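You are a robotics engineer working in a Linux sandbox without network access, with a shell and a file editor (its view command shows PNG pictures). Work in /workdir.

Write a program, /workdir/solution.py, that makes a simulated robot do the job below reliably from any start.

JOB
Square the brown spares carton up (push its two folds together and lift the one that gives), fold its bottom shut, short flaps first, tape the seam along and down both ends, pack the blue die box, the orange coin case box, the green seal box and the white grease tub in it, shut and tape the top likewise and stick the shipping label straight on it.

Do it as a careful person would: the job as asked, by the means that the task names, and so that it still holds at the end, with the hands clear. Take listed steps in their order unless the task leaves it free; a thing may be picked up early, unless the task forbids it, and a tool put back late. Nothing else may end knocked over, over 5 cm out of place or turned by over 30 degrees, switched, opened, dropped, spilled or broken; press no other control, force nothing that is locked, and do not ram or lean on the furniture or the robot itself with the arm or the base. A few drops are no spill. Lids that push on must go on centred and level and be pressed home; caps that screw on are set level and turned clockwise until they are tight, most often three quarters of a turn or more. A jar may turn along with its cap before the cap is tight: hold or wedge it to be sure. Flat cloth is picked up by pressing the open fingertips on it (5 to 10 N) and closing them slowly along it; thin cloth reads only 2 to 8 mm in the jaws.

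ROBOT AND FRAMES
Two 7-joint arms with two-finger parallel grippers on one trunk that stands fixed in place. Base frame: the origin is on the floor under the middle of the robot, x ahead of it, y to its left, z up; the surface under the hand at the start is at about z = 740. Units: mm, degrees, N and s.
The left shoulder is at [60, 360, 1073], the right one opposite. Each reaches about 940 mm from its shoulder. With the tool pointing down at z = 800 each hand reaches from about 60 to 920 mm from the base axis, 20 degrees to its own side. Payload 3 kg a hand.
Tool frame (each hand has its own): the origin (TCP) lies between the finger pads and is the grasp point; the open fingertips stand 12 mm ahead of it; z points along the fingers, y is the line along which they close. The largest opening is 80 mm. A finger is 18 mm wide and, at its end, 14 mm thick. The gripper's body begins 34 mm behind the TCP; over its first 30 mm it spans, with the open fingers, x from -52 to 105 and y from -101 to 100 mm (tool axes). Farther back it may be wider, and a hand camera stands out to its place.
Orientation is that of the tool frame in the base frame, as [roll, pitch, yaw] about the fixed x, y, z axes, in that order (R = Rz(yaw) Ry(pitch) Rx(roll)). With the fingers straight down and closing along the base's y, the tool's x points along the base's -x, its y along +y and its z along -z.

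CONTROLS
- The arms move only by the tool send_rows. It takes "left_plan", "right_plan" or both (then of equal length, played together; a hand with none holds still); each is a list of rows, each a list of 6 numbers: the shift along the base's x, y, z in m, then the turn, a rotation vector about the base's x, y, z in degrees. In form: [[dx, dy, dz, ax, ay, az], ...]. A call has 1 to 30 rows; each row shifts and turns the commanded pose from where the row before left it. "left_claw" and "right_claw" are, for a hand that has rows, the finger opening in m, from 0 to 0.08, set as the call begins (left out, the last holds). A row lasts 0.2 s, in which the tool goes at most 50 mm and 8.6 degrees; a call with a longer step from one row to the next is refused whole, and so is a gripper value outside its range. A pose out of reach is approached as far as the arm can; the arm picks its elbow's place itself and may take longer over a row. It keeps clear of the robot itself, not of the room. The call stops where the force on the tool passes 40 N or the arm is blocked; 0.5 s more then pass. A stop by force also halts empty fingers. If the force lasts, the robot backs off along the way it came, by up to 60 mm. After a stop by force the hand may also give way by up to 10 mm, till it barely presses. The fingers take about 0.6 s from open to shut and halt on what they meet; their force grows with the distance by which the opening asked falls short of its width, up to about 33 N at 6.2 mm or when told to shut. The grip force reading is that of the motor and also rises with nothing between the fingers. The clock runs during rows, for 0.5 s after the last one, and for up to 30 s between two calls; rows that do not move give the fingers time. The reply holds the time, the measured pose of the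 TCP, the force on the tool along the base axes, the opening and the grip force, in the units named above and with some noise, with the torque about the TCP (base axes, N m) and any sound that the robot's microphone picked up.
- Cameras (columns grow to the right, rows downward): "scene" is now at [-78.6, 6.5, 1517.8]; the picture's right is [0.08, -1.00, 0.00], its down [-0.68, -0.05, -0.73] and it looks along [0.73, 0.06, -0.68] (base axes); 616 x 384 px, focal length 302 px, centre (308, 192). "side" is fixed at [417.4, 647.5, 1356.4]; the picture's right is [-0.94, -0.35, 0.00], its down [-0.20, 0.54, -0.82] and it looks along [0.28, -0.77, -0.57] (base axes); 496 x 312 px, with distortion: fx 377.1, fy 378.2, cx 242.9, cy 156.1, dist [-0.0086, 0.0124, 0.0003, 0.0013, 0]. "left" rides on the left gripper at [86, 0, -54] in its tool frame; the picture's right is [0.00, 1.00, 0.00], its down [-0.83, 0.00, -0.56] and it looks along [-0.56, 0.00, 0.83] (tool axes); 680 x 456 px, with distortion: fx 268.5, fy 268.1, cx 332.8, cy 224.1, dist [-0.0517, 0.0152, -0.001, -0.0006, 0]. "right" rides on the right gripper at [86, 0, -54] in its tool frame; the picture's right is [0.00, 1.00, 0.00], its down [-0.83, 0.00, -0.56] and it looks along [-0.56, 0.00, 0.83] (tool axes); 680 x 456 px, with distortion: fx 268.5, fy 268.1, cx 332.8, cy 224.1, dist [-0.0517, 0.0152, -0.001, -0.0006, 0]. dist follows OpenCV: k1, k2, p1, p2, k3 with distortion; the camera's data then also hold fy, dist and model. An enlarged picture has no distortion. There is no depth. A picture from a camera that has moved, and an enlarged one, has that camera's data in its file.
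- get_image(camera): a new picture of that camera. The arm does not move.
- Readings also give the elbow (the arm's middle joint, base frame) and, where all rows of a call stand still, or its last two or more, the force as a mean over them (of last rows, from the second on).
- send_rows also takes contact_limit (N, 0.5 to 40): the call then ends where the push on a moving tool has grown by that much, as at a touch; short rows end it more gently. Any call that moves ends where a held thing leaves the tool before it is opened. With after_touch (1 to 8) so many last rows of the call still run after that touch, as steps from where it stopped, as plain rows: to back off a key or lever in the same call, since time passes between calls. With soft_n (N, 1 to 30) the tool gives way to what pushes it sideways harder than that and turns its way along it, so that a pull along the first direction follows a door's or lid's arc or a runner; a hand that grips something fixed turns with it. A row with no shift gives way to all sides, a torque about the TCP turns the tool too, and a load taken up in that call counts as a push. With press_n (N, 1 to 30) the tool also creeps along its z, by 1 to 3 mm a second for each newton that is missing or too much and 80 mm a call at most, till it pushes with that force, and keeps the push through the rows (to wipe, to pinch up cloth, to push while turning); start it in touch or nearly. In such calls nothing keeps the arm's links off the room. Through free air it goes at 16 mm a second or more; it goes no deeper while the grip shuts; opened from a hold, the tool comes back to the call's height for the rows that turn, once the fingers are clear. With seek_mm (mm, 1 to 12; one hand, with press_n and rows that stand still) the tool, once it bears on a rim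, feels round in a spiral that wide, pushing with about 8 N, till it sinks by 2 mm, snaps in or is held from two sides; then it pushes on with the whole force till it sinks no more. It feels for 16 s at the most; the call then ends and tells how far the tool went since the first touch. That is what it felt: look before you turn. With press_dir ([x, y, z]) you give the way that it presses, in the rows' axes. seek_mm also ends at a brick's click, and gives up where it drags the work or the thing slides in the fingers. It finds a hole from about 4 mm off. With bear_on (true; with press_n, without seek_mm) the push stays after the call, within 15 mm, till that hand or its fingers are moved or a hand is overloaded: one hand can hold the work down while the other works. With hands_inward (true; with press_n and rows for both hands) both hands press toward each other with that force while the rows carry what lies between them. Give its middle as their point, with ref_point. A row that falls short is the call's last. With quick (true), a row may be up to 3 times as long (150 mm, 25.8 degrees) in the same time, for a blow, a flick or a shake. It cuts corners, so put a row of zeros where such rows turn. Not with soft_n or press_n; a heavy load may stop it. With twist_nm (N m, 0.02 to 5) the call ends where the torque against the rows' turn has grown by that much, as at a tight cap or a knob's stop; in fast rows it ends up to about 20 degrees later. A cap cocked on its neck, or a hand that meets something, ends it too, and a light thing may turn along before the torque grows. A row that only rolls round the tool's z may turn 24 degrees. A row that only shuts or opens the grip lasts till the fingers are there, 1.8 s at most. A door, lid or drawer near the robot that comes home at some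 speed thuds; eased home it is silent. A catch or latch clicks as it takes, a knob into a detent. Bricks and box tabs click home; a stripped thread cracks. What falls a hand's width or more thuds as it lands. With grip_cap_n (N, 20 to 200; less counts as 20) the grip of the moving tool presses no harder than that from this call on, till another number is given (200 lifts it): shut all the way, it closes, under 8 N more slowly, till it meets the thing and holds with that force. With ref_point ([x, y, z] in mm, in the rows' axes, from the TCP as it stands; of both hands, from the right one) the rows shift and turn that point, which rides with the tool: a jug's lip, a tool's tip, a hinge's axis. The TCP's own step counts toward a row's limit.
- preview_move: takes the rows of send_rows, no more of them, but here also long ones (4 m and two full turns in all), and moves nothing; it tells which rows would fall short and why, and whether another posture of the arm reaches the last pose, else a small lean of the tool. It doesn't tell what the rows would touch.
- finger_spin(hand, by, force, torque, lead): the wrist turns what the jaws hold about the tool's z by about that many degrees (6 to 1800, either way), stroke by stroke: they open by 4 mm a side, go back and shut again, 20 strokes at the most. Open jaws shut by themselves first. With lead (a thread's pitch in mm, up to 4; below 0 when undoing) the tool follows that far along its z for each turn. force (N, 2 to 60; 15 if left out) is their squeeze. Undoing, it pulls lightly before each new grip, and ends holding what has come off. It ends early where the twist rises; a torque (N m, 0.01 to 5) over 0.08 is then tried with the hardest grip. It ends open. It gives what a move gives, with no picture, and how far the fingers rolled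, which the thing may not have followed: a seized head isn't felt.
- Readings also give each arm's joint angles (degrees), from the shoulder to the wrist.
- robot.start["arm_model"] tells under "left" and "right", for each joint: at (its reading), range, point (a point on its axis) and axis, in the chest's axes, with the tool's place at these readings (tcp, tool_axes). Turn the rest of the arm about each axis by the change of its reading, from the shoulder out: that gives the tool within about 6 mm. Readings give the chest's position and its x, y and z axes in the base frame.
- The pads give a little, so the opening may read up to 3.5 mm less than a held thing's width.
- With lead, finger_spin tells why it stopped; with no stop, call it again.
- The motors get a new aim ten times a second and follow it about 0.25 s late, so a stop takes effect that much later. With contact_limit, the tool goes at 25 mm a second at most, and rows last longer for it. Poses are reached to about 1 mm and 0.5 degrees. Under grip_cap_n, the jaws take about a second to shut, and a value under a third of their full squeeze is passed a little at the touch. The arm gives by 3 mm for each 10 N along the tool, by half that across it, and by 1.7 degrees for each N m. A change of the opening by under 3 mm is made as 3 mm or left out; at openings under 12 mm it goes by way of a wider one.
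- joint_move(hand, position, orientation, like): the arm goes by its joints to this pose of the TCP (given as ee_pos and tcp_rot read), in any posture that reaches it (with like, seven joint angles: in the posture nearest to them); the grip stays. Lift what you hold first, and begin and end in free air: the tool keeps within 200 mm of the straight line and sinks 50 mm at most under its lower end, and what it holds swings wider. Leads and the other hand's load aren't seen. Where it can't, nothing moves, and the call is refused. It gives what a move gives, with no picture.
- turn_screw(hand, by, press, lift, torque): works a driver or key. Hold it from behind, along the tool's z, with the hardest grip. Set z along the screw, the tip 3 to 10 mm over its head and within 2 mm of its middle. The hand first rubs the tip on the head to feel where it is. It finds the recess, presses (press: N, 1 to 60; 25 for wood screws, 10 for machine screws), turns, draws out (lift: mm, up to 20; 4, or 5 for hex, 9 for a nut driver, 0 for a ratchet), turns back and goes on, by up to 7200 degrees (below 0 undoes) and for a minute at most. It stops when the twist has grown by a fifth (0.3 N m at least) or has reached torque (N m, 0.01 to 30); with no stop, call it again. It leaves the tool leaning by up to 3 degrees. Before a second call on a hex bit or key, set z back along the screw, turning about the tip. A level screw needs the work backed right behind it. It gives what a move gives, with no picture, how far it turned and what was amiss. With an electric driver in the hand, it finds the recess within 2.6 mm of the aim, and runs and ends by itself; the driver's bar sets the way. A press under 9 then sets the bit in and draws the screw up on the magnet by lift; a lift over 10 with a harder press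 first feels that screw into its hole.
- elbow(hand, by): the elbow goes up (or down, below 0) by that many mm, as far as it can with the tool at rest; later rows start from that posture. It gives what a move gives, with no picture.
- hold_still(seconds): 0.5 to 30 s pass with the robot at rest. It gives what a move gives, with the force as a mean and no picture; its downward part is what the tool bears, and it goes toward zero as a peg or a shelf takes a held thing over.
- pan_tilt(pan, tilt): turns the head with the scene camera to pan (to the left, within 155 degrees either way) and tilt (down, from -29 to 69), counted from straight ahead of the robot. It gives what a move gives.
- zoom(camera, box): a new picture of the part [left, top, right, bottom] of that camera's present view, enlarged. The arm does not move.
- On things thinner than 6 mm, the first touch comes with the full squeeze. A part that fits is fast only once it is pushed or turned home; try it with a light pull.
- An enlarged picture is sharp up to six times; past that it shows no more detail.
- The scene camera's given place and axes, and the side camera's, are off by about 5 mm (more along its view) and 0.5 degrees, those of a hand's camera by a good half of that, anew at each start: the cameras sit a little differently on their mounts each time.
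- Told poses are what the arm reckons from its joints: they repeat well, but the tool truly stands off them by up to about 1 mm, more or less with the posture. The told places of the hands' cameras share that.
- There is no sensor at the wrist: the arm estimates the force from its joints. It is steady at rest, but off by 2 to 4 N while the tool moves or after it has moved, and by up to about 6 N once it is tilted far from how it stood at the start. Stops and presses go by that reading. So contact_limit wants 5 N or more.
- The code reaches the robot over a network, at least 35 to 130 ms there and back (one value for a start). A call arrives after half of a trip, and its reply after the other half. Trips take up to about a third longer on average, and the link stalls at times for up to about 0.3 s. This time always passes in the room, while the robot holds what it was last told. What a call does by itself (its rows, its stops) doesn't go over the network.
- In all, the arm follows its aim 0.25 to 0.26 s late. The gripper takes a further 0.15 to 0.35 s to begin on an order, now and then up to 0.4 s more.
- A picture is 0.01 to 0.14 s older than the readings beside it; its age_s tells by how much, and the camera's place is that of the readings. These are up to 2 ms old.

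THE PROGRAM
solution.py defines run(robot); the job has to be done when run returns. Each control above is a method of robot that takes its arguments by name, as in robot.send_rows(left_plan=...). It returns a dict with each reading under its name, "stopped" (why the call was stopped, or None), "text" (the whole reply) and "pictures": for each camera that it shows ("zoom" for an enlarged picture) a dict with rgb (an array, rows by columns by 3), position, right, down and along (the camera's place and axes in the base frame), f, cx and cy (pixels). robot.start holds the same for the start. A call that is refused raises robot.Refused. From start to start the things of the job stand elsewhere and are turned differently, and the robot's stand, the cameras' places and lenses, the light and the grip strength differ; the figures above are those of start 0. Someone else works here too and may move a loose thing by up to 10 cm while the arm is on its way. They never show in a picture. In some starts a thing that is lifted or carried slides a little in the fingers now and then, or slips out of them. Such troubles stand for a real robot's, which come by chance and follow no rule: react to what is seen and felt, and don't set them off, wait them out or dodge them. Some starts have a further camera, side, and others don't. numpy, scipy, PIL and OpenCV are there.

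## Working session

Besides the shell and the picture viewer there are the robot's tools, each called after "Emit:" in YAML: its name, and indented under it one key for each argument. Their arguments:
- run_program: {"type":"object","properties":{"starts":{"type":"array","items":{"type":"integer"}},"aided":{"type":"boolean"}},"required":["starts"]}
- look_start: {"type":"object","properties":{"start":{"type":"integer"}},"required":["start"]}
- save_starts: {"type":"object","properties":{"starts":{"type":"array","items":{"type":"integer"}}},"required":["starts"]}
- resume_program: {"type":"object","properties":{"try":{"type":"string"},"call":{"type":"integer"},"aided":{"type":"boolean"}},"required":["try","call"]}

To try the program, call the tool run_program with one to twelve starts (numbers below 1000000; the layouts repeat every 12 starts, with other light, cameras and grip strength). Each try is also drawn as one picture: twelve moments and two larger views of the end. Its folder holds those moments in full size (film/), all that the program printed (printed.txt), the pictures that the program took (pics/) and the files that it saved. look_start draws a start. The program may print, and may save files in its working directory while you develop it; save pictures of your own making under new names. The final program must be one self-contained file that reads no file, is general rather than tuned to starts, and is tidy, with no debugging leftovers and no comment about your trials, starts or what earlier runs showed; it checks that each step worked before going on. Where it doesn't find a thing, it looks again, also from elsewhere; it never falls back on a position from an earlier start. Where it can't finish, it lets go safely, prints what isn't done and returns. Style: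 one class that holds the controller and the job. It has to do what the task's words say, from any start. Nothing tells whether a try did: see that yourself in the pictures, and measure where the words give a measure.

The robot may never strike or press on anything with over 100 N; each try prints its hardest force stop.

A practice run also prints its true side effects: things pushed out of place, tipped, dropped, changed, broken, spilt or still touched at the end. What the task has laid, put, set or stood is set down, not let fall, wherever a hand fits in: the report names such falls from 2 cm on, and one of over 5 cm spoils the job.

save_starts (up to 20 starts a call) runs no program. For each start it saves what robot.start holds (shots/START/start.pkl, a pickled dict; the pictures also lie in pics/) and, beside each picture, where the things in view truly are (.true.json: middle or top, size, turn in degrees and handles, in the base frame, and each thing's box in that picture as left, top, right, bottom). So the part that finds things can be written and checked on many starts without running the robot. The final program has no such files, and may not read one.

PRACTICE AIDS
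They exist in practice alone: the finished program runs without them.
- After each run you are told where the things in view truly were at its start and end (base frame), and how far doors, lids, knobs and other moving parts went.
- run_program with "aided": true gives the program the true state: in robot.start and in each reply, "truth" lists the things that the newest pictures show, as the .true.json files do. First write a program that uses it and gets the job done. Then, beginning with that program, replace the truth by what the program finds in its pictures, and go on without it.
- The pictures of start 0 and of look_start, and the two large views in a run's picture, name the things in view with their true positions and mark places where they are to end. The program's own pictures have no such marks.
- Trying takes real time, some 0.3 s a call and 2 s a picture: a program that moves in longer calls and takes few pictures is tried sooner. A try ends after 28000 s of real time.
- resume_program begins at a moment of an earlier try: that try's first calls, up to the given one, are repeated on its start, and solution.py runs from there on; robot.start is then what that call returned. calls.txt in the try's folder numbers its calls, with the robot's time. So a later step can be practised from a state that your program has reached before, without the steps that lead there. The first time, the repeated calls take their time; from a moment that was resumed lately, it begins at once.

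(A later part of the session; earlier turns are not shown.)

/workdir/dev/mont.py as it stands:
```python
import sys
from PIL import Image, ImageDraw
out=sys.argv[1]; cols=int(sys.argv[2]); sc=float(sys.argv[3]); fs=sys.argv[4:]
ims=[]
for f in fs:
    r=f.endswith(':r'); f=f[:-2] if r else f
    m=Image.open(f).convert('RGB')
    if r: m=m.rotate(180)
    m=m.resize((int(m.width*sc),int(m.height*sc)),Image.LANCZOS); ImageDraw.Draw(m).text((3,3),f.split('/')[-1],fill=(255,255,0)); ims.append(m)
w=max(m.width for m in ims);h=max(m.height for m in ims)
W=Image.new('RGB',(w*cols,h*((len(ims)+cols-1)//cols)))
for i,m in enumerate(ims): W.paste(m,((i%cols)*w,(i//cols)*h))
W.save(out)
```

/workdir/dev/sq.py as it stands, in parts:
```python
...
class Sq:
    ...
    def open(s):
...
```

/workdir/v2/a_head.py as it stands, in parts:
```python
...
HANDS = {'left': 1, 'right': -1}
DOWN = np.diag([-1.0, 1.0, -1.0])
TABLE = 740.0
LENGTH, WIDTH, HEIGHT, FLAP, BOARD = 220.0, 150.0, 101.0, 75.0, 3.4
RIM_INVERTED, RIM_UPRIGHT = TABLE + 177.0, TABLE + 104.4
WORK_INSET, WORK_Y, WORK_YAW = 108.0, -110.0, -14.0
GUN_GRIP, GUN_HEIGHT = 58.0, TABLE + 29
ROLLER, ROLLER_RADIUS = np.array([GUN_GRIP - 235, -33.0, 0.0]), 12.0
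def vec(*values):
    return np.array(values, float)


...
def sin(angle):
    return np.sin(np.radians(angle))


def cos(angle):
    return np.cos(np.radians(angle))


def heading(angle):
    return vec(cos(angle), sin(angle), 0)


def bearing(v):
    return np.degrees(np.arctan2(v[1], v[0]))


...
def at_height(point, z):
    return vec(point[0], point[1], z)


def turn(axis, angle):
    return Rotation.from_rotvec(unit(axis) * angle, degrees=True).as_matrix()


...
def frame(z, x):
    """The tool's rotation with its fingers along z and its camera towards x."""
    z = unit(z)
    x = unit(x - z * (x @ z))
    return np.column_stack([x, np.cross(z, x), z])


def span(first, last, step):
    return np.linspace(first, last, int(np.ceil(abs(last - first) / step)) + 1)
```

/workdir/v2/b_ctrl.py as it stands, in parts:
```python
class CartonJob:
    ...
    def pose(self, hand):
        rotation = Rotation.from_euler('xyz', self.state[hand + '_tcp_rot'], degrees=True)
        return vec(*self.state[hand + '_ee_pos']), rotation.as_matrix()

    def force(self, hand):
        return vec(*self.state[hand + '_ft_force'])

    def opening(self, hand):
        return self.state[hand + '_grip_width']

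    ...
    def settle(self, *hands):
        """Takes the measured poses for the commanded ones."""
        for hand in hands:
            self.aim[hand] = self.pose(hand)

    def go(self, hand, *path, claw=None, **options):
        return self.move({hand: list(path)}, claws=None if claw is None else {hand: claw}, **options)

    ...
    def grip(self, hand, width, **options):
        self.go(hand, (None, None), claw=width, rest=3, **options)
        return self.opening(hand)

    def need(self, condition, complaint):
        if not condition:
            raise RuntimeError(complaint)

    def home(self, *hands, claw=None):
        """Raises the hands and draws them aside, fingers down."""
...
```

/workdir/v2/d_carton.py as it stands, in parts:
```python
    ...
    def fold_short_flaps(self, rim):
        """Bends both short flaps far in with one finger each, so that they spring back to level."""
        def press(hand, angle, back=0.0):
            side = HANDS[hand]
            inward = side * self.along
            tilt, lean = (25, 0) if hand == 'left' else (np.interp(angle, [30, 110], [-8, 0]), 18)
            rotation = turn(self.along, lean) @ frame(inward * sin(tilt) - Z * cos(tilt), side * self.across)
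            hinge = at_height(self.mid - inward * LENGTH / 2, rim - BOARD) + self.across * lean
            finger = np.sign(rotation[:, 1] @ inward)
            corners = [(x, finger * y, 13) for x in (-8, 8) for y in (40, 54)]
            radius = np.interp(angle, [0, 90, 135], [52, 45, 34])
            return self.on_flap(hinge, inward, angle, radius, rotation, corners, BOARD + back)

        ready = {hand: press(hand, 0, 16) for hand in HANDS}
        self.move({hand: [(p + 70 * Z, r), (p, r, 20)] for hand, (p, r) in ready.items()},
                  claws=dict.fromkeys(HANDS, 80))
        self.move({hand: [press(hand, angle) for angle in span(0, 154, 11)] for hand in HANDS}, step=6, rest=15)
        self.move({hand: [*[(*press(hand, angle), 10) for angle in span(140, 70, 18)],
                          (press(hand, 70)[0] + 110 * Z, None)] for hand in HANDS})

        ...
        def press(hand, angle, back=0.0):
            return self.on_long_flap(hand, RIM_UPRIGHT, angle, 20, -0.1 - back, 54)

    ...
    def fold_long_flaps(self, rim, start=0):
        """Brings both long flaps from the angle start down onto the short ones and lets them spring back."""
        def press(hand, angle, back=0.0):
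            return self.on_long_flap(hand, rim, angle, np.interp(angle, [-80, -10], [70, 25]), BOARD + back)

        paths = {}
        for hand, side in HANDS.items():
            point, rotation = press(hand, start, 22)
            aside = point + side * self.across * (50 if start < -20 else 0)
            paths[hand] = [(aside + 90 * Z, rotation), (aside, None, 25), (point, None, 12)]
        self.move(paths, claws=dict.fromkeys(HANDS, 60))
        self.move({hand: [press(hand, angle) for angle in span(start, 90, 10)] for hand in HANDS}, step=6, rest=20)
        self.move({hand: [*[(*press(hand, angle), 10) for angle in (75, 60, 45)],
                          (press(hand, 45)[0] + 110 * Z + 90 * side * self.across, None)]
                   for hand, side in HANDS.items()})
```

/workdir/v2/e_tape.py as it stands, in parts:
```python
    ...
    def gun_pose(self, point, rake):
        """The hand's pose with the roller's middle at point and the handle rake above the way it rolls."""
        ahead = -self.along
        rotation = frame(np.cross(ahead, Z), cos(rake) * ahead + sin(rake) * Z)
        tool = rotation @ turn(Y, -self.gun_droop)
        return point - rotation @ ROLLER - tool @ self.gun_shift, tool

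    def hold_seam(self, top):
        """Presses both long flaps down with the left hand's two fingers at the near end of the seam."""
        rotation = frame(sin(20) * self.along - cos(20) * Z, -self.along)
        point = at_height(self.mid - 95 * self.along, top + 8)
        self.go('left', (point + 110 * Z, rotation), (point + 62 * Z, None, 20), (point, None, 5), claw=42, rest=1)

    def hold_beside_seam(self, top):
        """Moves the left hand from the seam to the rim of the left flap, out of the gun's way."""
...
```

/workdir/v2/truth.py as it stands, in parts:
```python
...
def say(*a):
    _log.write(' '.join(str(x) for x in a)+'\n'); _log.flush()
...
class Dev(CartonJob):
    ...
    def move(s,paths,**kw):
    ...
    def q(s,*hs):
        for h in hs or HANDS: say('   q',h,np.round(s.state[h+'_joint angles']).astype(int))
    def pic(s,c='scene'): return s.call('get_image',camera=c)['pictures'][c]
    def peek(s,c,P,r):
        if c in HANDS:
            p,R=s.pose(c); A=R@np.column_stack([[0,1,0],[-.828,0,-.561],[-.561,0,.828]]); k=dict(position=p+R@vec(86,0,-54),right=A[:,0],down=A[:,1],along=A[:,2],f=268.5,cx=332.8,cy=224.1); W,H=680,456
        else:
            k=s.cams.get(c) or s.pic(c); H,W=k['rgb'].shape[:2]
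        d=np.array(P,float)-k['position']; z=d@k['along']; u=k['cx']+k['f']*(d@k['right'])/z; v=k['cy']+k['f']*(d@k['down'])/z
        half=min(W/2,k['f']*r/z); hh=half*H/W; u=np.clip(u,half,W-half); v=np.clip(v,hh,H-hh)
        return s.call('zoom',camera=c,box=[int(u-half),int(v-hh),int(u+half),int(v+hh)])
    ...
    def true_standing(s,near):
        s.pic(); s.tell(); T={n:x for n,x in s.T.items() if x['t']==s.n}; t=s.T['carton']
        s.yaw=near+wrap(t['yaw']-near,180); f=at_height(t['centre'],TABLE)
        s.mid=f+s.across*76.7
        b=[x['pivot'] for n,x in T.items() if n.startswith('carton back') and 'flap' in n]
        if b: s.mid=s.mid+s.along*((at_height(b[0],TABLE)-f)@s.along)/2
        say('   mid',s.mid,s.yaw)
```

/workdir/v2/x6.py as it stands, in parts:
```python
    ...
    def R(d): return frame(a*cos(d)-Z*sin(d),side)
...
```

Emit:
run_program:
  starts: [0]
  aided: true

```text
start 0: the program ran to its end; ended at 30 s after 25 calls; force stops 0; side effects: sp label is still touched; picture: runs/045_start0/film.png
truly, at the start (base frame, mm): brown spares carton middle [731.0, -161.0, 742.0], turned -105.0 degrees; blue die box middle [618.0, 131.0, 760.0], turned -73.0 degrees; brown spares carton inside top [688.0, -149.0, 818.0], turned -105.0 degrees; orange coin case box middle [624.0, 32.0, 757.0], turned -41.0 degrees; green seal box middle [724.0, 100.0, 752.0], turned -23.0 degrees; white grease tub middle [645.0, 223.0, 759.0], turned 169.0 degrees; shipping label middle [839.0, 260.0, 815.0], turned -95.0 degrees; brown spares carton back bottom flap middle [607.0, -283.0, 751.0], turned to 0.0 degrees (shut 90.0, open 0.0); brown spares carton back wall middle [693.0, -306.0, 751.0], turned to 178.0 degrees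 (shut 90.0, open 0.0); brown spares carton right bottom flap middle [602.0, -318.0, 744.0], turned to -0.0 degrees (shut 90.0, open 0.0); brown spares carton front bottom flap middle [645.0, -138.0, 742.0], turned to 0.0 degrees (shut 90.0, open 0.0); brown spares carton left bottom flap middle [658.0, -105.0, 748.0], turned to 0.0 degrees (shut 90.0, open 0.0); brown spares carton left wall middle [740.0, -127.0, 748.0], turned to 2.0 degrees (shut 90.0, open 0.0); brown spares carton back top flap middle [779.0, -328.0, 751.0], turned to 0.0 degrees (shut 90.0, open 0.0); brown spares carton front top flap middle [817.0, -183.0, 742.0], turned to 0.0 degrees (shut 90.0, open 0.0); brown spares carton left top flap middle [822.0, -148.0, 748.0], turned to 0.0 degrees (shut 90.0, open 0.0)
truly, at the end (base frame, mm): brown spares carton middle [731.0, -161.0, 742.0], turned -105.0 degrees; blue die box middle [618.0, 131.0, 760.0], turned -73.0 degrees; brown spares carton inside top [688.0, -149.0, 818.0], turned -105.0 degrees; orange coin case box middle [624.0, 32.0, 757.0], turned -41.0 degrees; green seal box middle [724.0, 100.0, 752.0], turned -23.0 degrees; white grease tub middle [645.0, 223.0, 759.0], turned 169.0 degrees; shipping label middle [672.0, 274.0, 867.0], turned -95.0 degrees; brown spares carton left bottom flap middle [658.0, -105.0, 748.0], turned to 0.0 degrees (shut 90.0, open 0.0); brown spares carton left wall middle [740.0, -127.0, 748.0], turned to 2.0 degrees (shut 90.0, open 0.0); label feeder middle [865.0, 257.0, 777.0], turned -95.0 degrees; brown spares carton front bottom flap middle [645.0, -138.0, 742.0], turned to 0.0 degrees (shut 90.0, open 0.0); brown spares carton left top flap middle [822.0, -148.0, 748.0], turned to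 0.0 degrees (shut 90.0, open 0.0); brown spares carton front top flap middle [817.0, -183.0, 742.0], turned to 0.0 degrees (shut 90.0, open 0.0); brown spares carton back bottom flap middle [607.0, -283.0, 751.0], turned to 0.0 degrees (shut 90.0, open 0.0); brown spares carton back wall middle [693.0, -306.0, 751.0], turned to 178.0 degrees (shut 90.0, open 0.0); brown spares carton back top flap middle [779.0, -328.0, 751.0], turned to 0.0 degrees (shut 90.0, open 0.0)
truly, parts that move: brown spares carton back bottom flap turns from 90 (shut) to 0 (open) degrees: 0 at the start, 0 to 0 on the way, 0 at the end; brown spares carton back wall turns from 90 (shut) to 0 (open) degrees: 178 at the start, 178 to 178 on the way, 178 at the end; brown spares carton right bottom flap turns from 90 (shut) to 0 (open) degrees: -0 at the start, -0 to -0 on the way, -0 at the end; brown spares carton front bottom flap turns from 90 (shut) to 0 (open) degrees: 0 at the start, 0 to 0 on the way, 0 at the end; brown spares carton left bottom flap turns from 90 (shut) to 0 (open) degrees: 0 at the start, 0 to 0 on the way, 0 at the end; brown spares carton left wall turns from 90 (shut) to 0 (open) degrees: 2 at the start, 2 to 2 on the way, 2 at the end; brown spares carton back top flap turns from 90 (shut) to 0 (open) degrees: 0 at the start, 0 to 0 on the way, 0 at the end; brown spares carton front top flap turns from 90 (shut) to 0 (open) degrees: 0 at the start, 0 to 0 on the way, 0 at the end
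```

```bash
cd /workdir; ./dev/pr; R=$(ls -d runs/045*/pics); rm -f /tmp/m.png; python3 dev/mont.py /tmp/m.png 4 0.56 $(ls $R/*zoom.png) $(ls $R/*left.png | tail -3)
```

```text
#1 2s home l[ 520  270 1079] w80 r[ 520 -490 1080] F[0 4 1] w80 
#3 6s run r[726  78 905] w80 
#4 10s run l[723 270 943] w30 
#6 12s run l[753 267 823] w30 
   q left [ -14   44   21  100 -162   18   59]
    label ahead 86 side 1 up -8 [76.0, 114.0, 0.0] -95.0 0 [814.0, 816.0] True
#8 14s run l[790 264 822] w30 
    label ahead 49 side 0 up -7 [76.0, 114.0, 0.0] -95.0 0 [814.0, 816.0] True
#10 16s run l[792 263 832] e[ 1.9 -0.9 10.2] F[ 0  2 19] w0 
    label ahead 50 side -0 up -7 [76.0, 114.0, 0.0] -95.0 0 [815.0, 836.0] True
#13 18s run l[763 266 827] w0 
    label ahead 47 side -0 up -1 [76.0, 114.0, 0.0] -95.0 31 [806.0, 845.0] True
#15 20s run l[723 270 831] F[0 2 4] w0 
    label ahead 52 side -0 up -10 [76.0, 114.0, 0.0] -95.0 1 [810.0, 833.0] True
#17 23s run l[674 275 838] w0 
    label ahead 39 side -0 up -38 [76.0, 114.0, 0.0] -95.0 47 [760.0, 840.0] True
#19 26s run l[644 278 883] w0 
    label ahead 40 side -0 up -38 [76.0, 114.0, 0.0] -95.0 47 [805.0, 885.0] True
   !! 22 ['left hand out of reach, approached as far as the arm can: row 2 (row 2: joint 5 at its end (1 is at the shoulder); short by 7.0 mm and 5.0 degrees)']
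#22 27s run l[643 278 894] w0 
    label ahead 42 side -0 up -34 [76.0, 114.0, 0.0] -96.0 42 [825.0, 895.0] True
#24 30s run l[646 276 915] w0 
    label ahead 26 side -0 up -48 [76.0, 114.0, 0.0] -95.0 63 [817.0, 917.0] True
```

View /tmp/m.png

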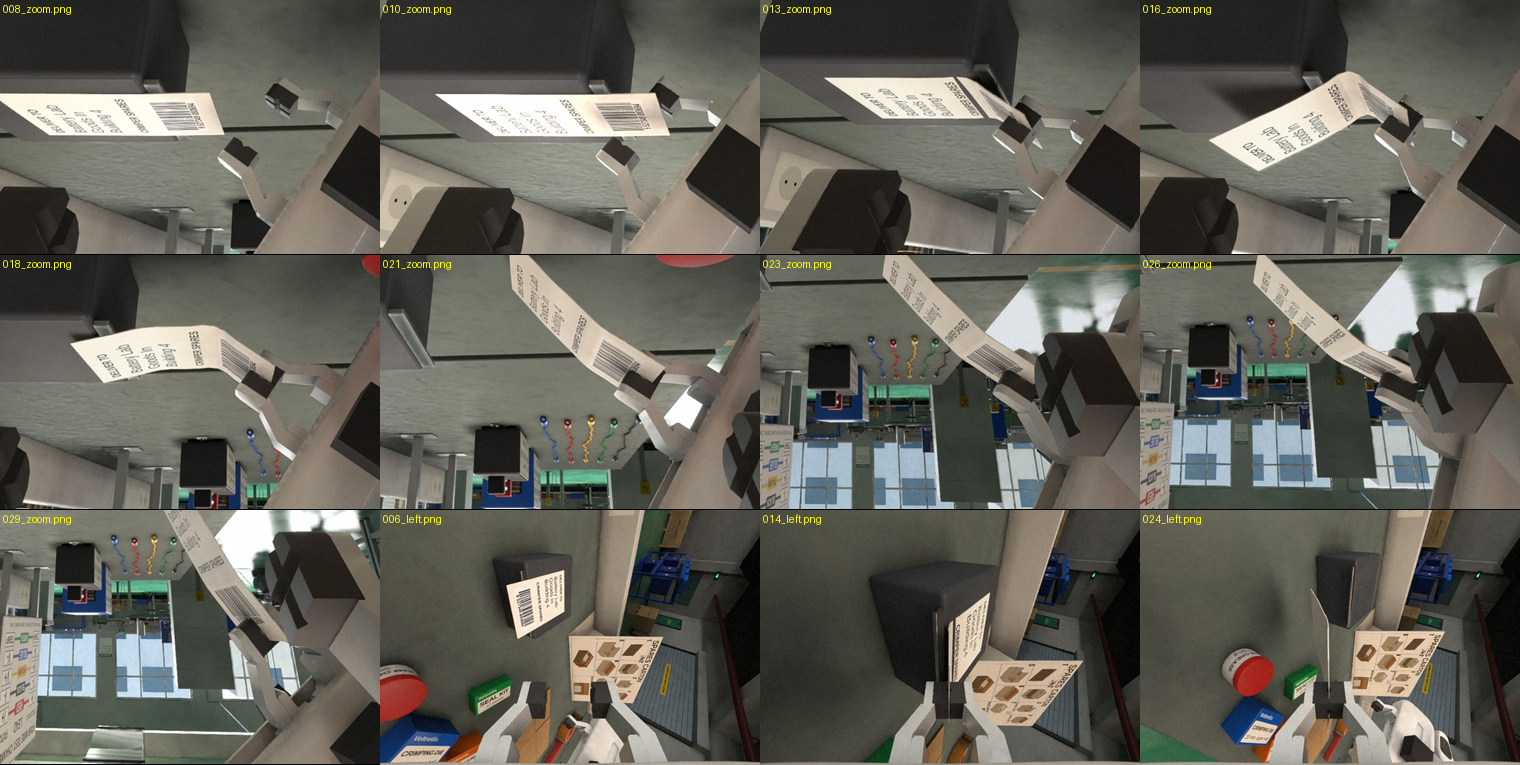

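```bash
cd /workdir/v2 && cat >> e_tape.py <<'E'
    def take_gun(self):
        """Grips the gun by its handle, close to its head, and lifts it; returns the pose it was taken in."""
        handle, yaw = self.see_gun()
        grasp = at_height(handle + GUN_GRIP * heading(yaw), GUN_HEIGHT), turn(Z, yaw) @ DOWN
        self.go('right', (grasp[0] + 45 * Z, grasp[1]), (grasp[0] + 20 * Z, None, 12), (*grasp, 6), claw=48)
        self.need(19 < self.grip('right', 0, grip_cap_n=200) < 25, 'the gun is not in the hand')
        self.need(self.go('right', (grasp[0] + 20 * Z, None, 6), (grasp[0] + 60 * Z, None, 15),
                          (vec(700, -450, TABLE + 260), DOWN)), 'the gun was lost')
        return grasp

    def put_gun_back(self, grasp):
        point, rotation = grasp
        self.need(self.go('right', (vec(640, -450, TABLE + 300), DOWN), (point + 70 * Z, rotation)), 'the gun was lost')
        self.go('right', (point + 10 * Z, None, 12), (point + Z, None, 3))
        self.grip('right', 48)
        self.go('right', (point + 55 * Z, None, 20), (point + 130 * Z - 90 * X, None))

    def roll(self, top, *stations, **options):
        """Takes the roller through stations (along the seam from its middle, above the top, rake)."""
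        path = [self.gun_pose(at_height(self.mid + self.along * u, top + z), rake) for u, z, rake in stations]
        self.need(self.go('right', *path, rest=2, **options) and self.opening('right') < 26, 'the gun met something')

    def lay_tape(self, top):
        """Rolls the tape up the far end, along the seam and down the near end, and parts it."""
        end, radius = LENGTH / 2 + BOARD, ROLLER_RADIUS
        self.roll(top, (end + 35, 70, 90))
        self.settle('right')
        self.feel_gun()
        self.roll(top, (end + 26, 20, 90), (end + 24, -76, 90), step=20)
        unloaded = self.force('right')[2]
        self.heard = ''
        self.roll(top, (end + radius - 8, -76, 90), step=2.5)
        self.roll(top, (end + radius - 8, -10, 90), (end + 6, 0, 90), step=5)
        self.roll(top, *[(end + r * cos(a), r * sin(a), 90) for a, r in ((30, 7), (60, 9), (90, 9))],
                  (end - 12, radius - 3, 90), step=3)
        for _ in range(4):
            missing = 9 - (self.force('right')[2] - unloaded)
            if abs(missing) < 2:
                break
            self.gun_shift[0] += np.clip(missing / 2.7, -2.5, 2.5)
            self.roll(top, (end - 12, radius - 3, 90), step=1.5)
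        self.roll(top, (-8, radius - 3, 90), step=6)
        self.need('rip' in self.heard, 'no tape came off the gun')
        self.hold_beside_seam(top)
        self.roll(top, *[(u, radius - np.interp(u, [-100, -8], [4.5, 3]), np.interp(u, [-100, -8], [40, 90]))
                         for u in span(-18, 8 - end, 10)], step=8, spin=3)
        self.roll(top, (-end - 4, 9, 40), (-end - 16, 5, 40), (-end - 17, -7, 40), (-end - 5, -8, 40), step=3)
        self.roll(top, (-end - 5, -70, 40), step=4)
        self.heard = ''
        self.roll(top, (-end - 22, -70, 40), step=5)
        self.roll(top, (-end - 60, -72, 50), (-end - 110, -70, 70), (-end - 165, -50, 90), step=20, spin=6)
        self.roll(top, (-end - 150, 60, 90))

E
cat > g_label.py <<'E'
    # ------------------------------------------------------------------ label

    def push_aside(self):
        """Slides the shut carton to the right, to give the hand room in front of the feeder."""
        rotation = frame(-sin(40) * self.across - cos(40) * Z, self.across)
        start = at_height(self.mid + self.across * (WIDTH / 2 + 32), TABLE + 60)
        finish = at_height(vec(self.edge + WORK_INSET + 5, WORK_Y - 110, 0) + self.across * (WIDTH / 2 + 17), start[2])
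        self.go('left', (start + 130 * Z, rotation), (start, None, 25), (start - 15 * self.across, None, 5),
                (finish, None, 14), (finish + 30 * self.across + 20 * Z, None, 20),
                (finish + 60 * self.across + 150 * Z, None), claw=80)

    @staticmethod
    def label_pose(fold, way, tilt, skew, back=0.0):
        """The hand's pose when the label's stiff end rises by tilt from the line at fold."""
        slope = way * cos(tilt) - Z * sin(tilt)
        side = np.cross(Z, way)
        rotation = frame(slope * cos(skew) + side * sin(skew), side)
        return fold - slope * 29 - rotation[:, 2] * back, rotation

E
python3 - <<'E'
s=open('d_carton.py').read()
s=s.replace("tilt, lean = (25, 0) if hand == 'left' else","tilt, lean = (np.interp(angle, [60, 140], [25, 14]), 0) if hand == 'left' else")
s=s.replace("span(0, 154, 11)] for hand in HANDS}, step=6, rest=15)","span(0, 165, 11)] for hand in HANDS}, step=6, rest=22)")
s=s.replace("""        self.move({hand: [press(hand, angle) for angle in span(start, 90, 10)] for hand in HANDS}, step=6, rest=20)
""","""        self.move({hand: [press(hand, angle) for angle in span(start, 0, 10)] for hand in HANDS}, step=6)
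        self.need(self.move({hand: [press(hand, angle) for angle in (10, 20, 30, 40)] for hand in HANDS},
                            step=4, contact_limit=18), 'jam')
        self.move({hand: [press(hand, angle) for angle in span(50, 90, 10)] for hand in HANDS}, step=6, rest=20)
""")
open('d_carton.py','w').write(s)
s=open('truth.py').read()
s+='''    def see_gun(s):
        s.go('right',(vec(720,-540,900),DOWN),claw=60); s.pic('right'); t=s.T['red tape gun']; return vec(*t['handles'][0]),t['yaw']
    def feel_gun(j):
        j.pic('right'); t=j.T.get('red tape gun'); p,R=j.pose('right'); h=R.T@(vec(*t['handles'][0])-p); c=R.T@(vec(*t['centre'])-p)
        j.gun_droop=np.degrees(np.arctan2(c[2]-h[2],h[0]-c[0])); j.gun_shift=(h-turn(Y,j.gun_droop)@vec(GUN_GRIP,0,0))*vec(1,0,1); say('   gun droop %.1f'%j.gun_droop,j.gun_shift,t['t']==j.n)
'''
open('truth.py','w').write(s)
E
cat > x7.py <<'E'
def label(j,top):
    j.pic(); t=j.T['shipping label']; a=heading(t['yaw']+90); fold=vec(*t['centre'])-19*a; L=j.label_pose
    skew=max(0,bearing(fold-vec(60,360,0))+30-bearing(a)); say('skew',skew)
    def lab(P=None):
        j.peek('scene',j.pose('left')[0]+a*45 if P is None else P,130); t=j.T['shipping label']; d=vec(*t['centre'])-j.mid; say('    label u %.0f v %.0f'%(d@j.along,d@j.across),t['yaw']+90-j.yaw,t['tilt'],t['foot_top_z'],t['t']==j.n)
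    j.go('left',L(fold-a*40+Z*90,a,32,skew),L(fold-a*35,a,32,skew),(*L(fold,a,32,skew),6),claw=60); j.q('left'); j.grip('left',0); lab()
    j.go('left',L(fold-a*15+Z*5,a,32,skew),L(fold-a*70+Z*25,a,32,skew),step=6); j.go('left',L(fold-a*100+Z*(top-815+110),a,32,skew),step=25); lab()
    u=j.along; F=at_height(j.mid+j.across*37-u*19,top)
    j.go('left',L(F+u*29+Z*100,u,35,skew),step=25,rest=3); j.q('left'); lab(F)
    for du,dz,tl in ((29,64,35),(27,56,35),(17,45,38),(8,30,44),(2,14,50),(0,2,53)):
        j.go('left',L(F+u*du+Z*dz,u,tl,skew),step=4,spin=3,rest=1); lab(F)
    j.grip('left',14); lab(F)
    for b in (12,30,60): j.go('left',L(F+Z*2,u,53,skew,b),step=4,rest=1); lab(F)
    j.home('left'); lab(F); j.true_standing(-14)
def run(robot):
    j=Dev(robot); j.edge=535; j.true_standing(-14); top=RIM_UPRIGHT+BOARD
    j.fold_short_flaps(RIM_UPRIGHT); j.home('left','right'); j.true_standing(-14); j.fold_long_flaps(RIM_UPRIGHT,-72); j.home('left','right'); j.true_standing(-14)
    g=j.take_gun(); j.hold_seam(top); j.true_standing(-14); j.lay_tape(top); j.q('right'); j.put_gun_back(g); j.home('left','right'); j.true_standing(-14); j.peek('scene',j.mid+60*Z,170)
    j.push_aside(); j.home('left'); j.true_standing(-14); label(j,top)
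E
./mk x7.py
```

```text
(no output)
```

Emit:
resume_program:
  try: "041_start0"
  call: 185
  aided: true

```text
start 0: the program ran to its end; ended at 632 s after 82 calls; force stops 1, the hardest at 46 N; side effects: none; picture: runs/046_start0/film.png
truly, at the start (base frame, mm): brown spares carton middle [731.0, -161.0, 742.0], turned -105.0 degrees; blue die box middle [618.0, 131.0, 760.0], turned -73.0 degrees; brown spares carton inside top [688.0, -149.0, 818.0], turned -105.0 degrees; orange coin case box middle [624.0, 32.0, 757.0], turned -41.0 degrees; green seal box middle [724.0, 100.0, 752.0], turned -23.0 degrees; white grease tub middle [645.0, 223.0, 759.0], turned 169.0 degrees; shipping label middle [839.0, 260.0, 815.0], turned -95.0 degrees; brown spares carton back bottom flap middle [607.0, -283.0, 751.0], turned to 0.0 degrees (shut 90.0, open 0.0); brown spares carton back wall middle [693.0, -306.0, 751.0], turned to 178.0 degrees (shut 90.0, open 0.0); brown spares carton right bottom flap middle [602.0, -318.0, 744.0], turned to -0.0 degrees (shut 90.0, open 0.0); brown spares carton front bottom flap middle [645.0, -138.0, 742.0], turned to 0.0 degrees (shut 90.0, open 0.0); brown spares carton left bottom flap middle [658.0, -105.0, 748.0], turned to 0.0 degrees (shut 90.0, open 0.0); brown spares carton left wall middle [740.0, -127.0, 748.0], turned to 2.0 degrees (shut 90.0, open 0.0); brown spares carton back top flap middle [779.0, -328.0, 751.0], turned to 0.0 degrees (shut 90.0, open 0.0); brown spares carton front top flap middle [817.0, -183.0, 742.0], turned to 0.0 degrees (shut 90.0, open 0.0); brown spares carton left top flap middle [822.0, -148.0, 748.0], turned to 0.0 degrees (shut 90.0, open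 0.0)
truly, at the end (base frame, mm): brown spares carton middle [622.0, -166.0, 792.0], turned 141.0 degrees; blue die box middle [642.0, -141.0, 763.0], turned -39.0 degrees; orange coin case box middle [684.0, -89.0, 761.0], turned 51.0 degrees; green seal box middle [685.0, -86.0, 791.0], turned 50.0 degrees; white grease tub middle [641.0, -139.0, 802.0], turned -141.0 degrees; shipping label middle [700.0, -75.0, 888.0], turned -119.0 degrees; brown spares carton front top flap middle [627.0, -160.0, 880.0], turned to 12.4 degrees (shut 90.0, open 0.0); brown spares carton right top flap middle [613.0, -59.0, 841.0], turned to 87.1 degrees (shut 90.0, open 0.0); brown spares carton right wall middle [584.0, -35.0, 792.0], turned to 89.3 degrees (shut 90.0, open 0.0); brown spares carton back top flap middle [703.0, -65.0, 873.0], turned to 39.2 degrees (shut 90.0, open 0.0)
truly, parts that move: brown spares carton back bottom flap turns from 90 (shut) to 0 (open) degrees: 0 at the start, 0 to 90 on the way, 89.9 at the end; brown spares carton back wall turns from 90 (shut) to 0 (open) degrees: 178 at the start, 90.6 to 178 on the way, 90.7 at the end; brown spares carton right bottom flap turns from 90 (shut) to 0 (open) degrees: -0 at the start, -0 to 89.7 on the way, 89.7 at the end; brown spares carton front bottom flap turns from 90 (shut) to 0 (open) degrees: 0 at the start, 0 to 90 on the way, 89.9 at the end; brown spares carton left bottom flap turns from 90 (shut) to 0 (open) degrees: 0 at the start, 0 to 89.7 on the way, 89.7 at the end; brown spares carton left wall turns from 90 (shut) to 0 (open) degrees: 2 at the start, 2 to 89.4 on the way, 89.3 at the end; brown spares carton back top flap turns from 90 (shut) to 0 (open) degrees: 0 at the start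, -72.2 to 90.4 on the way, 39.2 at the end; brown spares carton front top flap turns from 90 (shut) to 0 (open) degrees: 0 at the start, -72 to 82.1 on the way, 12.4 at the end
```

```bash
cd /workdir; ./dev/pr 100 | grep -v '^   mid\|home'| sed 's/bbf=90?* fbf=90?* lbf=90?* rbf=90?*//;s/lw=.*//'
```

```text
   carton [627.0, -186.0, 792.0] yaw 166.0 tilt 90 1 | btf=-72 ftf=-72
#2 452s fold_short_f l[468 -67 886] F[0 2 4] w80 r[ 824 -144  912] w80 
#4 465s fold_short_f l[512 -78 815] e[ 3.1 -0.7  2.8] F[ 4 -3  4] w80 r[ 781 -130  824] F[-5  2  6] w80 
#5 468s fold_short_f l[533 -83 965] F[-1  2  4] w80 r[ 760 -126  990] w80 
   carton [628.0, -187.0, 792.0] yaw 167.0 tilt 90 7 |  btf=-72 ftf=-72 ltf=91? rtf=87 
#8 477s fold_long_fl l[678  25 831] w60 r[ 612 -250  833] w60 
#9 481s fold_long_fl l[667 -23 903] w60 r[ 625 -201  904] w60 
#10 484s fold_long_fl l[658 -59 897] w60 r[ 632 -166  898] w60 
#11 492s fold_long_fl l[654 -80 865] e[1.3 1.  2.8] F[2 3 9] w60 r[ 638 -144  866] e[-0.1 -0.8  3.1] F[-1 -2  7] w60 
#12 494s fold_long_fl l[ 677   24 1003] w60 r[ 614 -249 1004] w60 
   carton [628.0, -187.0, 792.0] yaw 167.0 tilt 90 14 |  btf=27 ftf=28 ltf=91? rtf=87 
#15 500s see_gun r[ 721 -539  902] w60 
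#17 503s take_gun r[ 842 -534  770] w48 
#18 505s take_gun r[ 842 -534  770] w22 
#19 508s take_gun r[ 701 -450 1000] F[ 0  1 -5] w22 
   !! 20 ['stopped in row 26 (left hand): the force on the tool passed its limit at 46 N (the readings are from after the stop); the commanded pose is now the measured one']
#20 514s hold_seam l[552 -95 882] F[-2  2  5] w42 
   carton [628.0, -187.0, 792.0] yaw 167.0 tilt 90 21 |  btf=26 ftf=19 ltf=91 rtf=87 
#22 519s roll r[ 822 -152 1095] w22 
   gun droop 0.8 [-0.7 -0.   0.4] True
#24 522s roll r[ 810 -150  950] w22 
#25 524s roll r[ 793 -147  951] F[ 5  1 -3] w22 rip
#26 529s roll r[ 793 -146 1026] w22 rip
#27 532s roll r[ 776 -141 1035] w22 
#28 533s roll r[ 776 -141 1032] w22 
#29 534s roll r[ 776 -141 1031] w22 
#30 536s roll r[ 775 -141 1028] F[0 1 4] w22 
#31 537s roll r[ 775 -142 1027] F[0 2 5] w22 
#32 542s roll r[ 669 -117 1026] w22 snap
#33 548s hold_beside_ l[630 -42 859] e[0.9 1.  2.3] F[-1  2  9] w60 
#35 557s roll r[436 -62 990] e[-0.3  2.3  0.8] w22 
#36 562s roll r[424 -61 974] w22 
#37 566s roll r[424 -61 912] w22 
#38 568s roll r[407 -57 912] w22 
#39 570s roll r[406 -57 968] F[ 0  3 -4] w22 
#40 572s roll r[ 420  -60 1077] w22 
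   q right [ -5 -20  27 159 121  75  38]
#41 578s put_gun_back r[ 843 -533  839] F[-1  3 -5] w22 
#42 580s put_gun_back r[ 845 -534  772] e[3.1 0.8 1.5] w22 
#43 582s put_gun_back r[ 843 -533  770] w48 
#44 584s put_gun_back r[ 754 -534  900] w48 
   carton [633.0, -182.0, 792.0] yaw 142.0 tilt 90 46 |  btf=39 ftf=12 ltf=91? rtf=87 
   !! 48 ['left hand out of reach, approached as far as the arm can: row 17 (row 17: the arm is stretched; short by 13.0 mm and 4.0 degrees)']
#48 593s push_aside l[737 -28 934] w80 
   !! 49 ['left hand out of reach, approached as far as the arm can: row 2 (row 2: the arm is stretched; short by 36.0 mm and 0.0 degrees)']
   carton [633.0, -182.0, 792.0] yaw 142.0 tilt 90 50 |  btf=39 ftf=12 ltf=91 rtf=87 
skew 27.627587212462366
#52 599s label l[796 264 830] w60 
   q left [  -4   47   19   97 -121   46   29]
#53 601s label l[796 264 830] w0 
    label u -105 v 399 33.0 0 [815.0, 836.0] True
#55 605s label l[726 270 855] w0 
#56 606s label l[696 274 972] w0 
    label u -200 v 339 33.0 45 [903.0, 978.0] True
#58 610s label l[691 -82 965] F[1 3 5] w0 
   q left [  12   38   31   96 -110   39    6]
    label u 24 v 36 0.0 38 [902.0, 971.0] True
#60 613s label l[689 -84 929] F[ 0 -2  7] w0 
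    label u 27 v 34 0.0 33 [873.0, 936.0] True
#62 614s label l[688 -83 922] F[ 0 -2  6] w0 
    label u 25 v 34 0.0 34 [865.0, 928.0] True
#64 616s label l[681 -77 911] F[ 2 -2  6] w0 
    label u 17 v 35 0.0 27 [865.0, 918.0] True
#66 618s label l[677 -71 900] e[0.3 0.4 2.3] F[0 0 8] w0 
    label u 13 v 37 0.0 1 [879.0, 908.0] True
#68 619s label l[674 -69 884] F[2 0 5] w0 
    label u 11 v 38 0.0 0 [861.0, 897.0] True
#70 621s label l[673 -69 874] F[3 2 7] w0 
    label u 8 v 36 0.0 1 [850.0, 884.0] True
#72 622s label l[673 -69 873] F[1 2 6] w14 
    label u 2 v 37 1.0 17 [847.0, 881.0] True
#74 624s label l[665 -69 882] F[4 0 5] w14 
    label u -3 v 35 3.0 21 [849.0, 894.0] True
#76 626s label l[653 -69 894] F[3 4 3] w14 
    label u -9 v 36 6.0 26 [850.0, 906.0] True
#78 628s label l[632 -70 915] w14 
    label u -13 v 48 9.0 49 [854.0, 921.0] True
    label u -11 v 49 9.0 49 [854.0, 922.0] True
   carton [622.0, -166.0, 792.0] yaw 141.0 tilt 90 82 |  btf=39 ftf=12 ltf=91? rtf=87 
```

```bash
cd /workdir/v2; ls -la; cat mk; cat a_head.py b_ctrl.py
```

```text
total 84
drwxr-xr-x 2 agent agent  4096 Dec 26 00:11 .
drwxr-xr-x 8 agent agent  4096 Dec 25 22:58 ..
-rw-r--r-- 1 agent agent  1713 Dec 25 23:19 a_head.py
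-rw-r--r-- 1 agent agent  4565 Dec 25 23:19 b_ctrl.py
-rw-r--r-- 1 agent agent 11855 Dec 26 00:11 d_carton.py
-rw-r--r-- 1 agent agent  4586 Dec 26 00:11 e_tape.py
-rw-r--r-- 1 agent agent  1126 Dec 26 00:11 g_label.py
-rwxr-xr-x 1 agent agent   260 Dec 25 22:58 mk
-rw-r--r-- 1 agent agent   875 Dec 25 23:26 rect.py
-rw-r--r-- 1 agent agent  3917 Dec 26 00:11 truth.py
-rw-r--r-- 1 agent agent  1043 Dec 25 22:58 x1.py
-rw-r--r-- 1 agent agent  2725 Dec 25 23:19 x2.py
-rw-r--r-- 1 agent agent  1676 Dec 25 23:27 x3.py
-rw-r--r-- 1 agent agent  2812 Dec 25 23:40 x4.py
-rw-r--r-- 1 agent agent   999 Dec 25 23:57 x5.py
-rw-r--r-- 1 agent agent  1018 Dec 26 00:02 x6.py
-rw-r--r-- 1 agent agent  1706 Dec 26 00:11 x7.py
#!/bin/sh
cd /workdir/v2; cat a_*.py b_*.py $(ls c_*.py 2>/dev/null) d_*.py $(ls e_*.py f_*.py g_*.py 2>/dev/null) truth.py "$@" > ../solution.py; python3 -m pyflakes ../solution.py 2>/dev/null; python3 -c "import ast;ast.parse(open('../solution.py').read())"
"""Squares a flat carton, shuts and tapes its bottom, packs it, shuts and tapes its top and labels it.

Lengths are in mm and angles in degrees, in the robot's base frame. A pose is (point, rotation matrix).
"""
import cv2
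import numpy as np
from scipy.optimize import least_squares
from scipy.spatial.transform import Rotation

X, Y, Z = np.eye(3)
HANDS = {'left': 1, 'right': -1}
DOWN = np.diag([-1.0, 1.0, -1.0])
TABLE = 740.0

LENGTH, WIDTH, HEIGHT, FLAP, BOARD = 220.0, 150.0, 101.0, 75.0, 3.4
RIM_INVERTED, RIM_UPRIGHT = TABLE + 177.0, TABLE + 104.4
WORK_INSET, WORK_Y, WORK_YAW = 108.0, -110.0, -14.0

GUN_GRIP, GUN_HEIGHT = 58.0, TABLE + 29
ROLLER, ROLLER_RADIUS = np.array([GUN_GRIP - 235, -33.0, 0.0]), 12.0


def vec(*values):
    return np.array(values, float)


def unit(v):
    return v / np.linalg.norm(v)


def sin(angle):
    return np.sin(np.radians(angle))


def cos(angle):
    return np.cos(np.radians(angle))


def heading(angle):
    return vec(cos(angle), sin(angle), 0)


def bearing(v):
    return np.degrees(np.arctan2(v[1], v[0]))


def wrap(angle, period=360):
    return (angle + period / 2) % period - period / 2


def at_height(point, z):
    return vec(point[0], point[1], z)


def turn(axis, angle):
    return Rotation.from_rotvec(unit(axis) * angle, degrees=True).as_matrix()


def turn_vector(matrix):
    return Rotation.from_matrix(matrix).as_rotvec(degrees=True)


def frame(z, x):
    """The tool's rotation with its fingers along z and its camera towards x."""
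    z = unit(z)
    x = unit(x - z * (x @ z))
    return np.column_stack([x, np.cross(z, x), z])


def span(first, last, step):
    return np.linspace(first, last, int(np.ceil(abs(last - first) / step)) + 1)


class CartonJob:
    """The controller of both arms, the eyes and the steps of the job."""

    def __init__(self, robot):
        self.robot = robot
        self.state = robot.start
        self.aim = {hand: self.pose(hand) for hand in HANDS}
        self.heard = ''
        self.edge = None
        self.mid, self.yaw = None, None
        self.gun_shift, self.gun_droop = np.zeros(3), 0.0

    # ------------------------------------------------------------------ control

    def call(self, name, **arguments):
        reply = getattr(self.robot, name)(**arguments)
        if 'left_ee_pos' in reply:
            self.state = reply
        self.heard += ' '.join(line for line in reply['text'].split('\n') if line.startswith('heard'))
        return reply

    def pose(self, hand):
        rotation = Rotation.from_euler('xyz', self.state[hand + '_tcp_rot'], degrees=True)
        return vec(*self.state[hand + '_ee_pos']), rotation.as_matrix()

    def force(self, hand):
        return vec(*self.state[hand + '_ft_force'])

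    def opening(self, hand):
        return self.state[hand + '_grip_width']

    def move(self, paths, step=45, spin=8, claws=None, rest=0, **options):
        """Takes each hand through its waypoints (point, rotation[, mm a row]); None keeps a value.

        Returns False if the motion ended early.
        """
        rows = {hand: [] for hand in paths}
        poses = {hand: [self.aim[hand]] for hand in paths}
        for index in range(max(map(len, paths.values()))):
            legs, count = {}, 1
            for hand, path in paths.items():
                point, rotation, *pace = path[min(index, len(path) - 1)]
                p, r = poses[hand][-1]
                shift = np.zeros(3) if point is None else point - p
                twist = np.zeros(3) if rotation is None else turn_vector(rotation @ r.T)
                legs[hand] = shift, twist
                need = max(np.linalg.norm(shift) / (pace[0] if pace else step), np.linalg.norm(twist) / spin)
                count = max(count, int(np.ceil(need - 1e-6)))
            for hand, (shift, twist) in legs.items():
                delta = Rotation.from_rotvec(twist / count, degrees=True).as_matrix()
                for _ in range(count):
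                    p, r = poses[hand][-1]
                    poses[hand].append((p + shift / count, delta @ r))
                    rows[hand].append([*map(float, shift / count / 1000), *map(float, twist / count)])
        for hand in paths:
            rows[hand] += [[0.0] * 6] * rest
            poses[hand] += poses[hand][-1:] * rest
        total = len(rows[hand])
        size = int(np.ceil(total / np.ceil(total / 30)))
        jaws = {hand + '_claw': float(width) / 1000 for hand, width in (claws or {}).items()}
        for first in range(0, total, size):
            plans = {hand + '_plan': rows[hand][first:first + size] for hand in paths}
            reply = self.call('send_rows', **plans, **jaws, **options)
            jaws = {}
            if reply['stopped'] or 'out of reach' in reply['text']:
                self.settle(*paths)
                return False
            for hand in paths:
                self.aim[hand] = poses[hand][min(first + size, total)]
        return True

    def settle(self, *hands):
        """Takes the measured poses for the commanded ones."""
        for hand in hands:
            self.aim[hand] = self.pose(hand)

    def go(self, hand, *path, claw=None, **options):
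        return self.move({hand: list(path)}, claws=None if claw is None else {hand: claw}, **options)

    def shift(self, hand, offset, **options):
        return self.go(hand, (self.aim[hand][0] + offset, None), **options)

    def grip(self, hand, width, **options):
        self.go(hand, (None, None), claw=width, rest=3, **options)
        return self.opening(hand)

    def need(self, condition, complaint):
        if not condition:
            raise RuntimeError(complaint)

    def home(self, *hands, claw=None):
        """Raises the hands and draws them aside, fingers down."""
        paths = {}
        for hand in hands:
            point = self.aim[hand][0]
            paths[hand] = [(at_height(point, max(point[2], TABLE + 300)), None),
                           (vec(520, WORK_Y + 380 * HANDS[hand], TABLE + 340), DOWN)]
        self.move(paths, claws=None if claw is None else dict.fromkeys(hands, claw))
        self.settle(*hands)

    @property
    def along(self):
        return heading(self.yaw)

    @property
    def across(self):
        return heading(self.yaw + 90)
```

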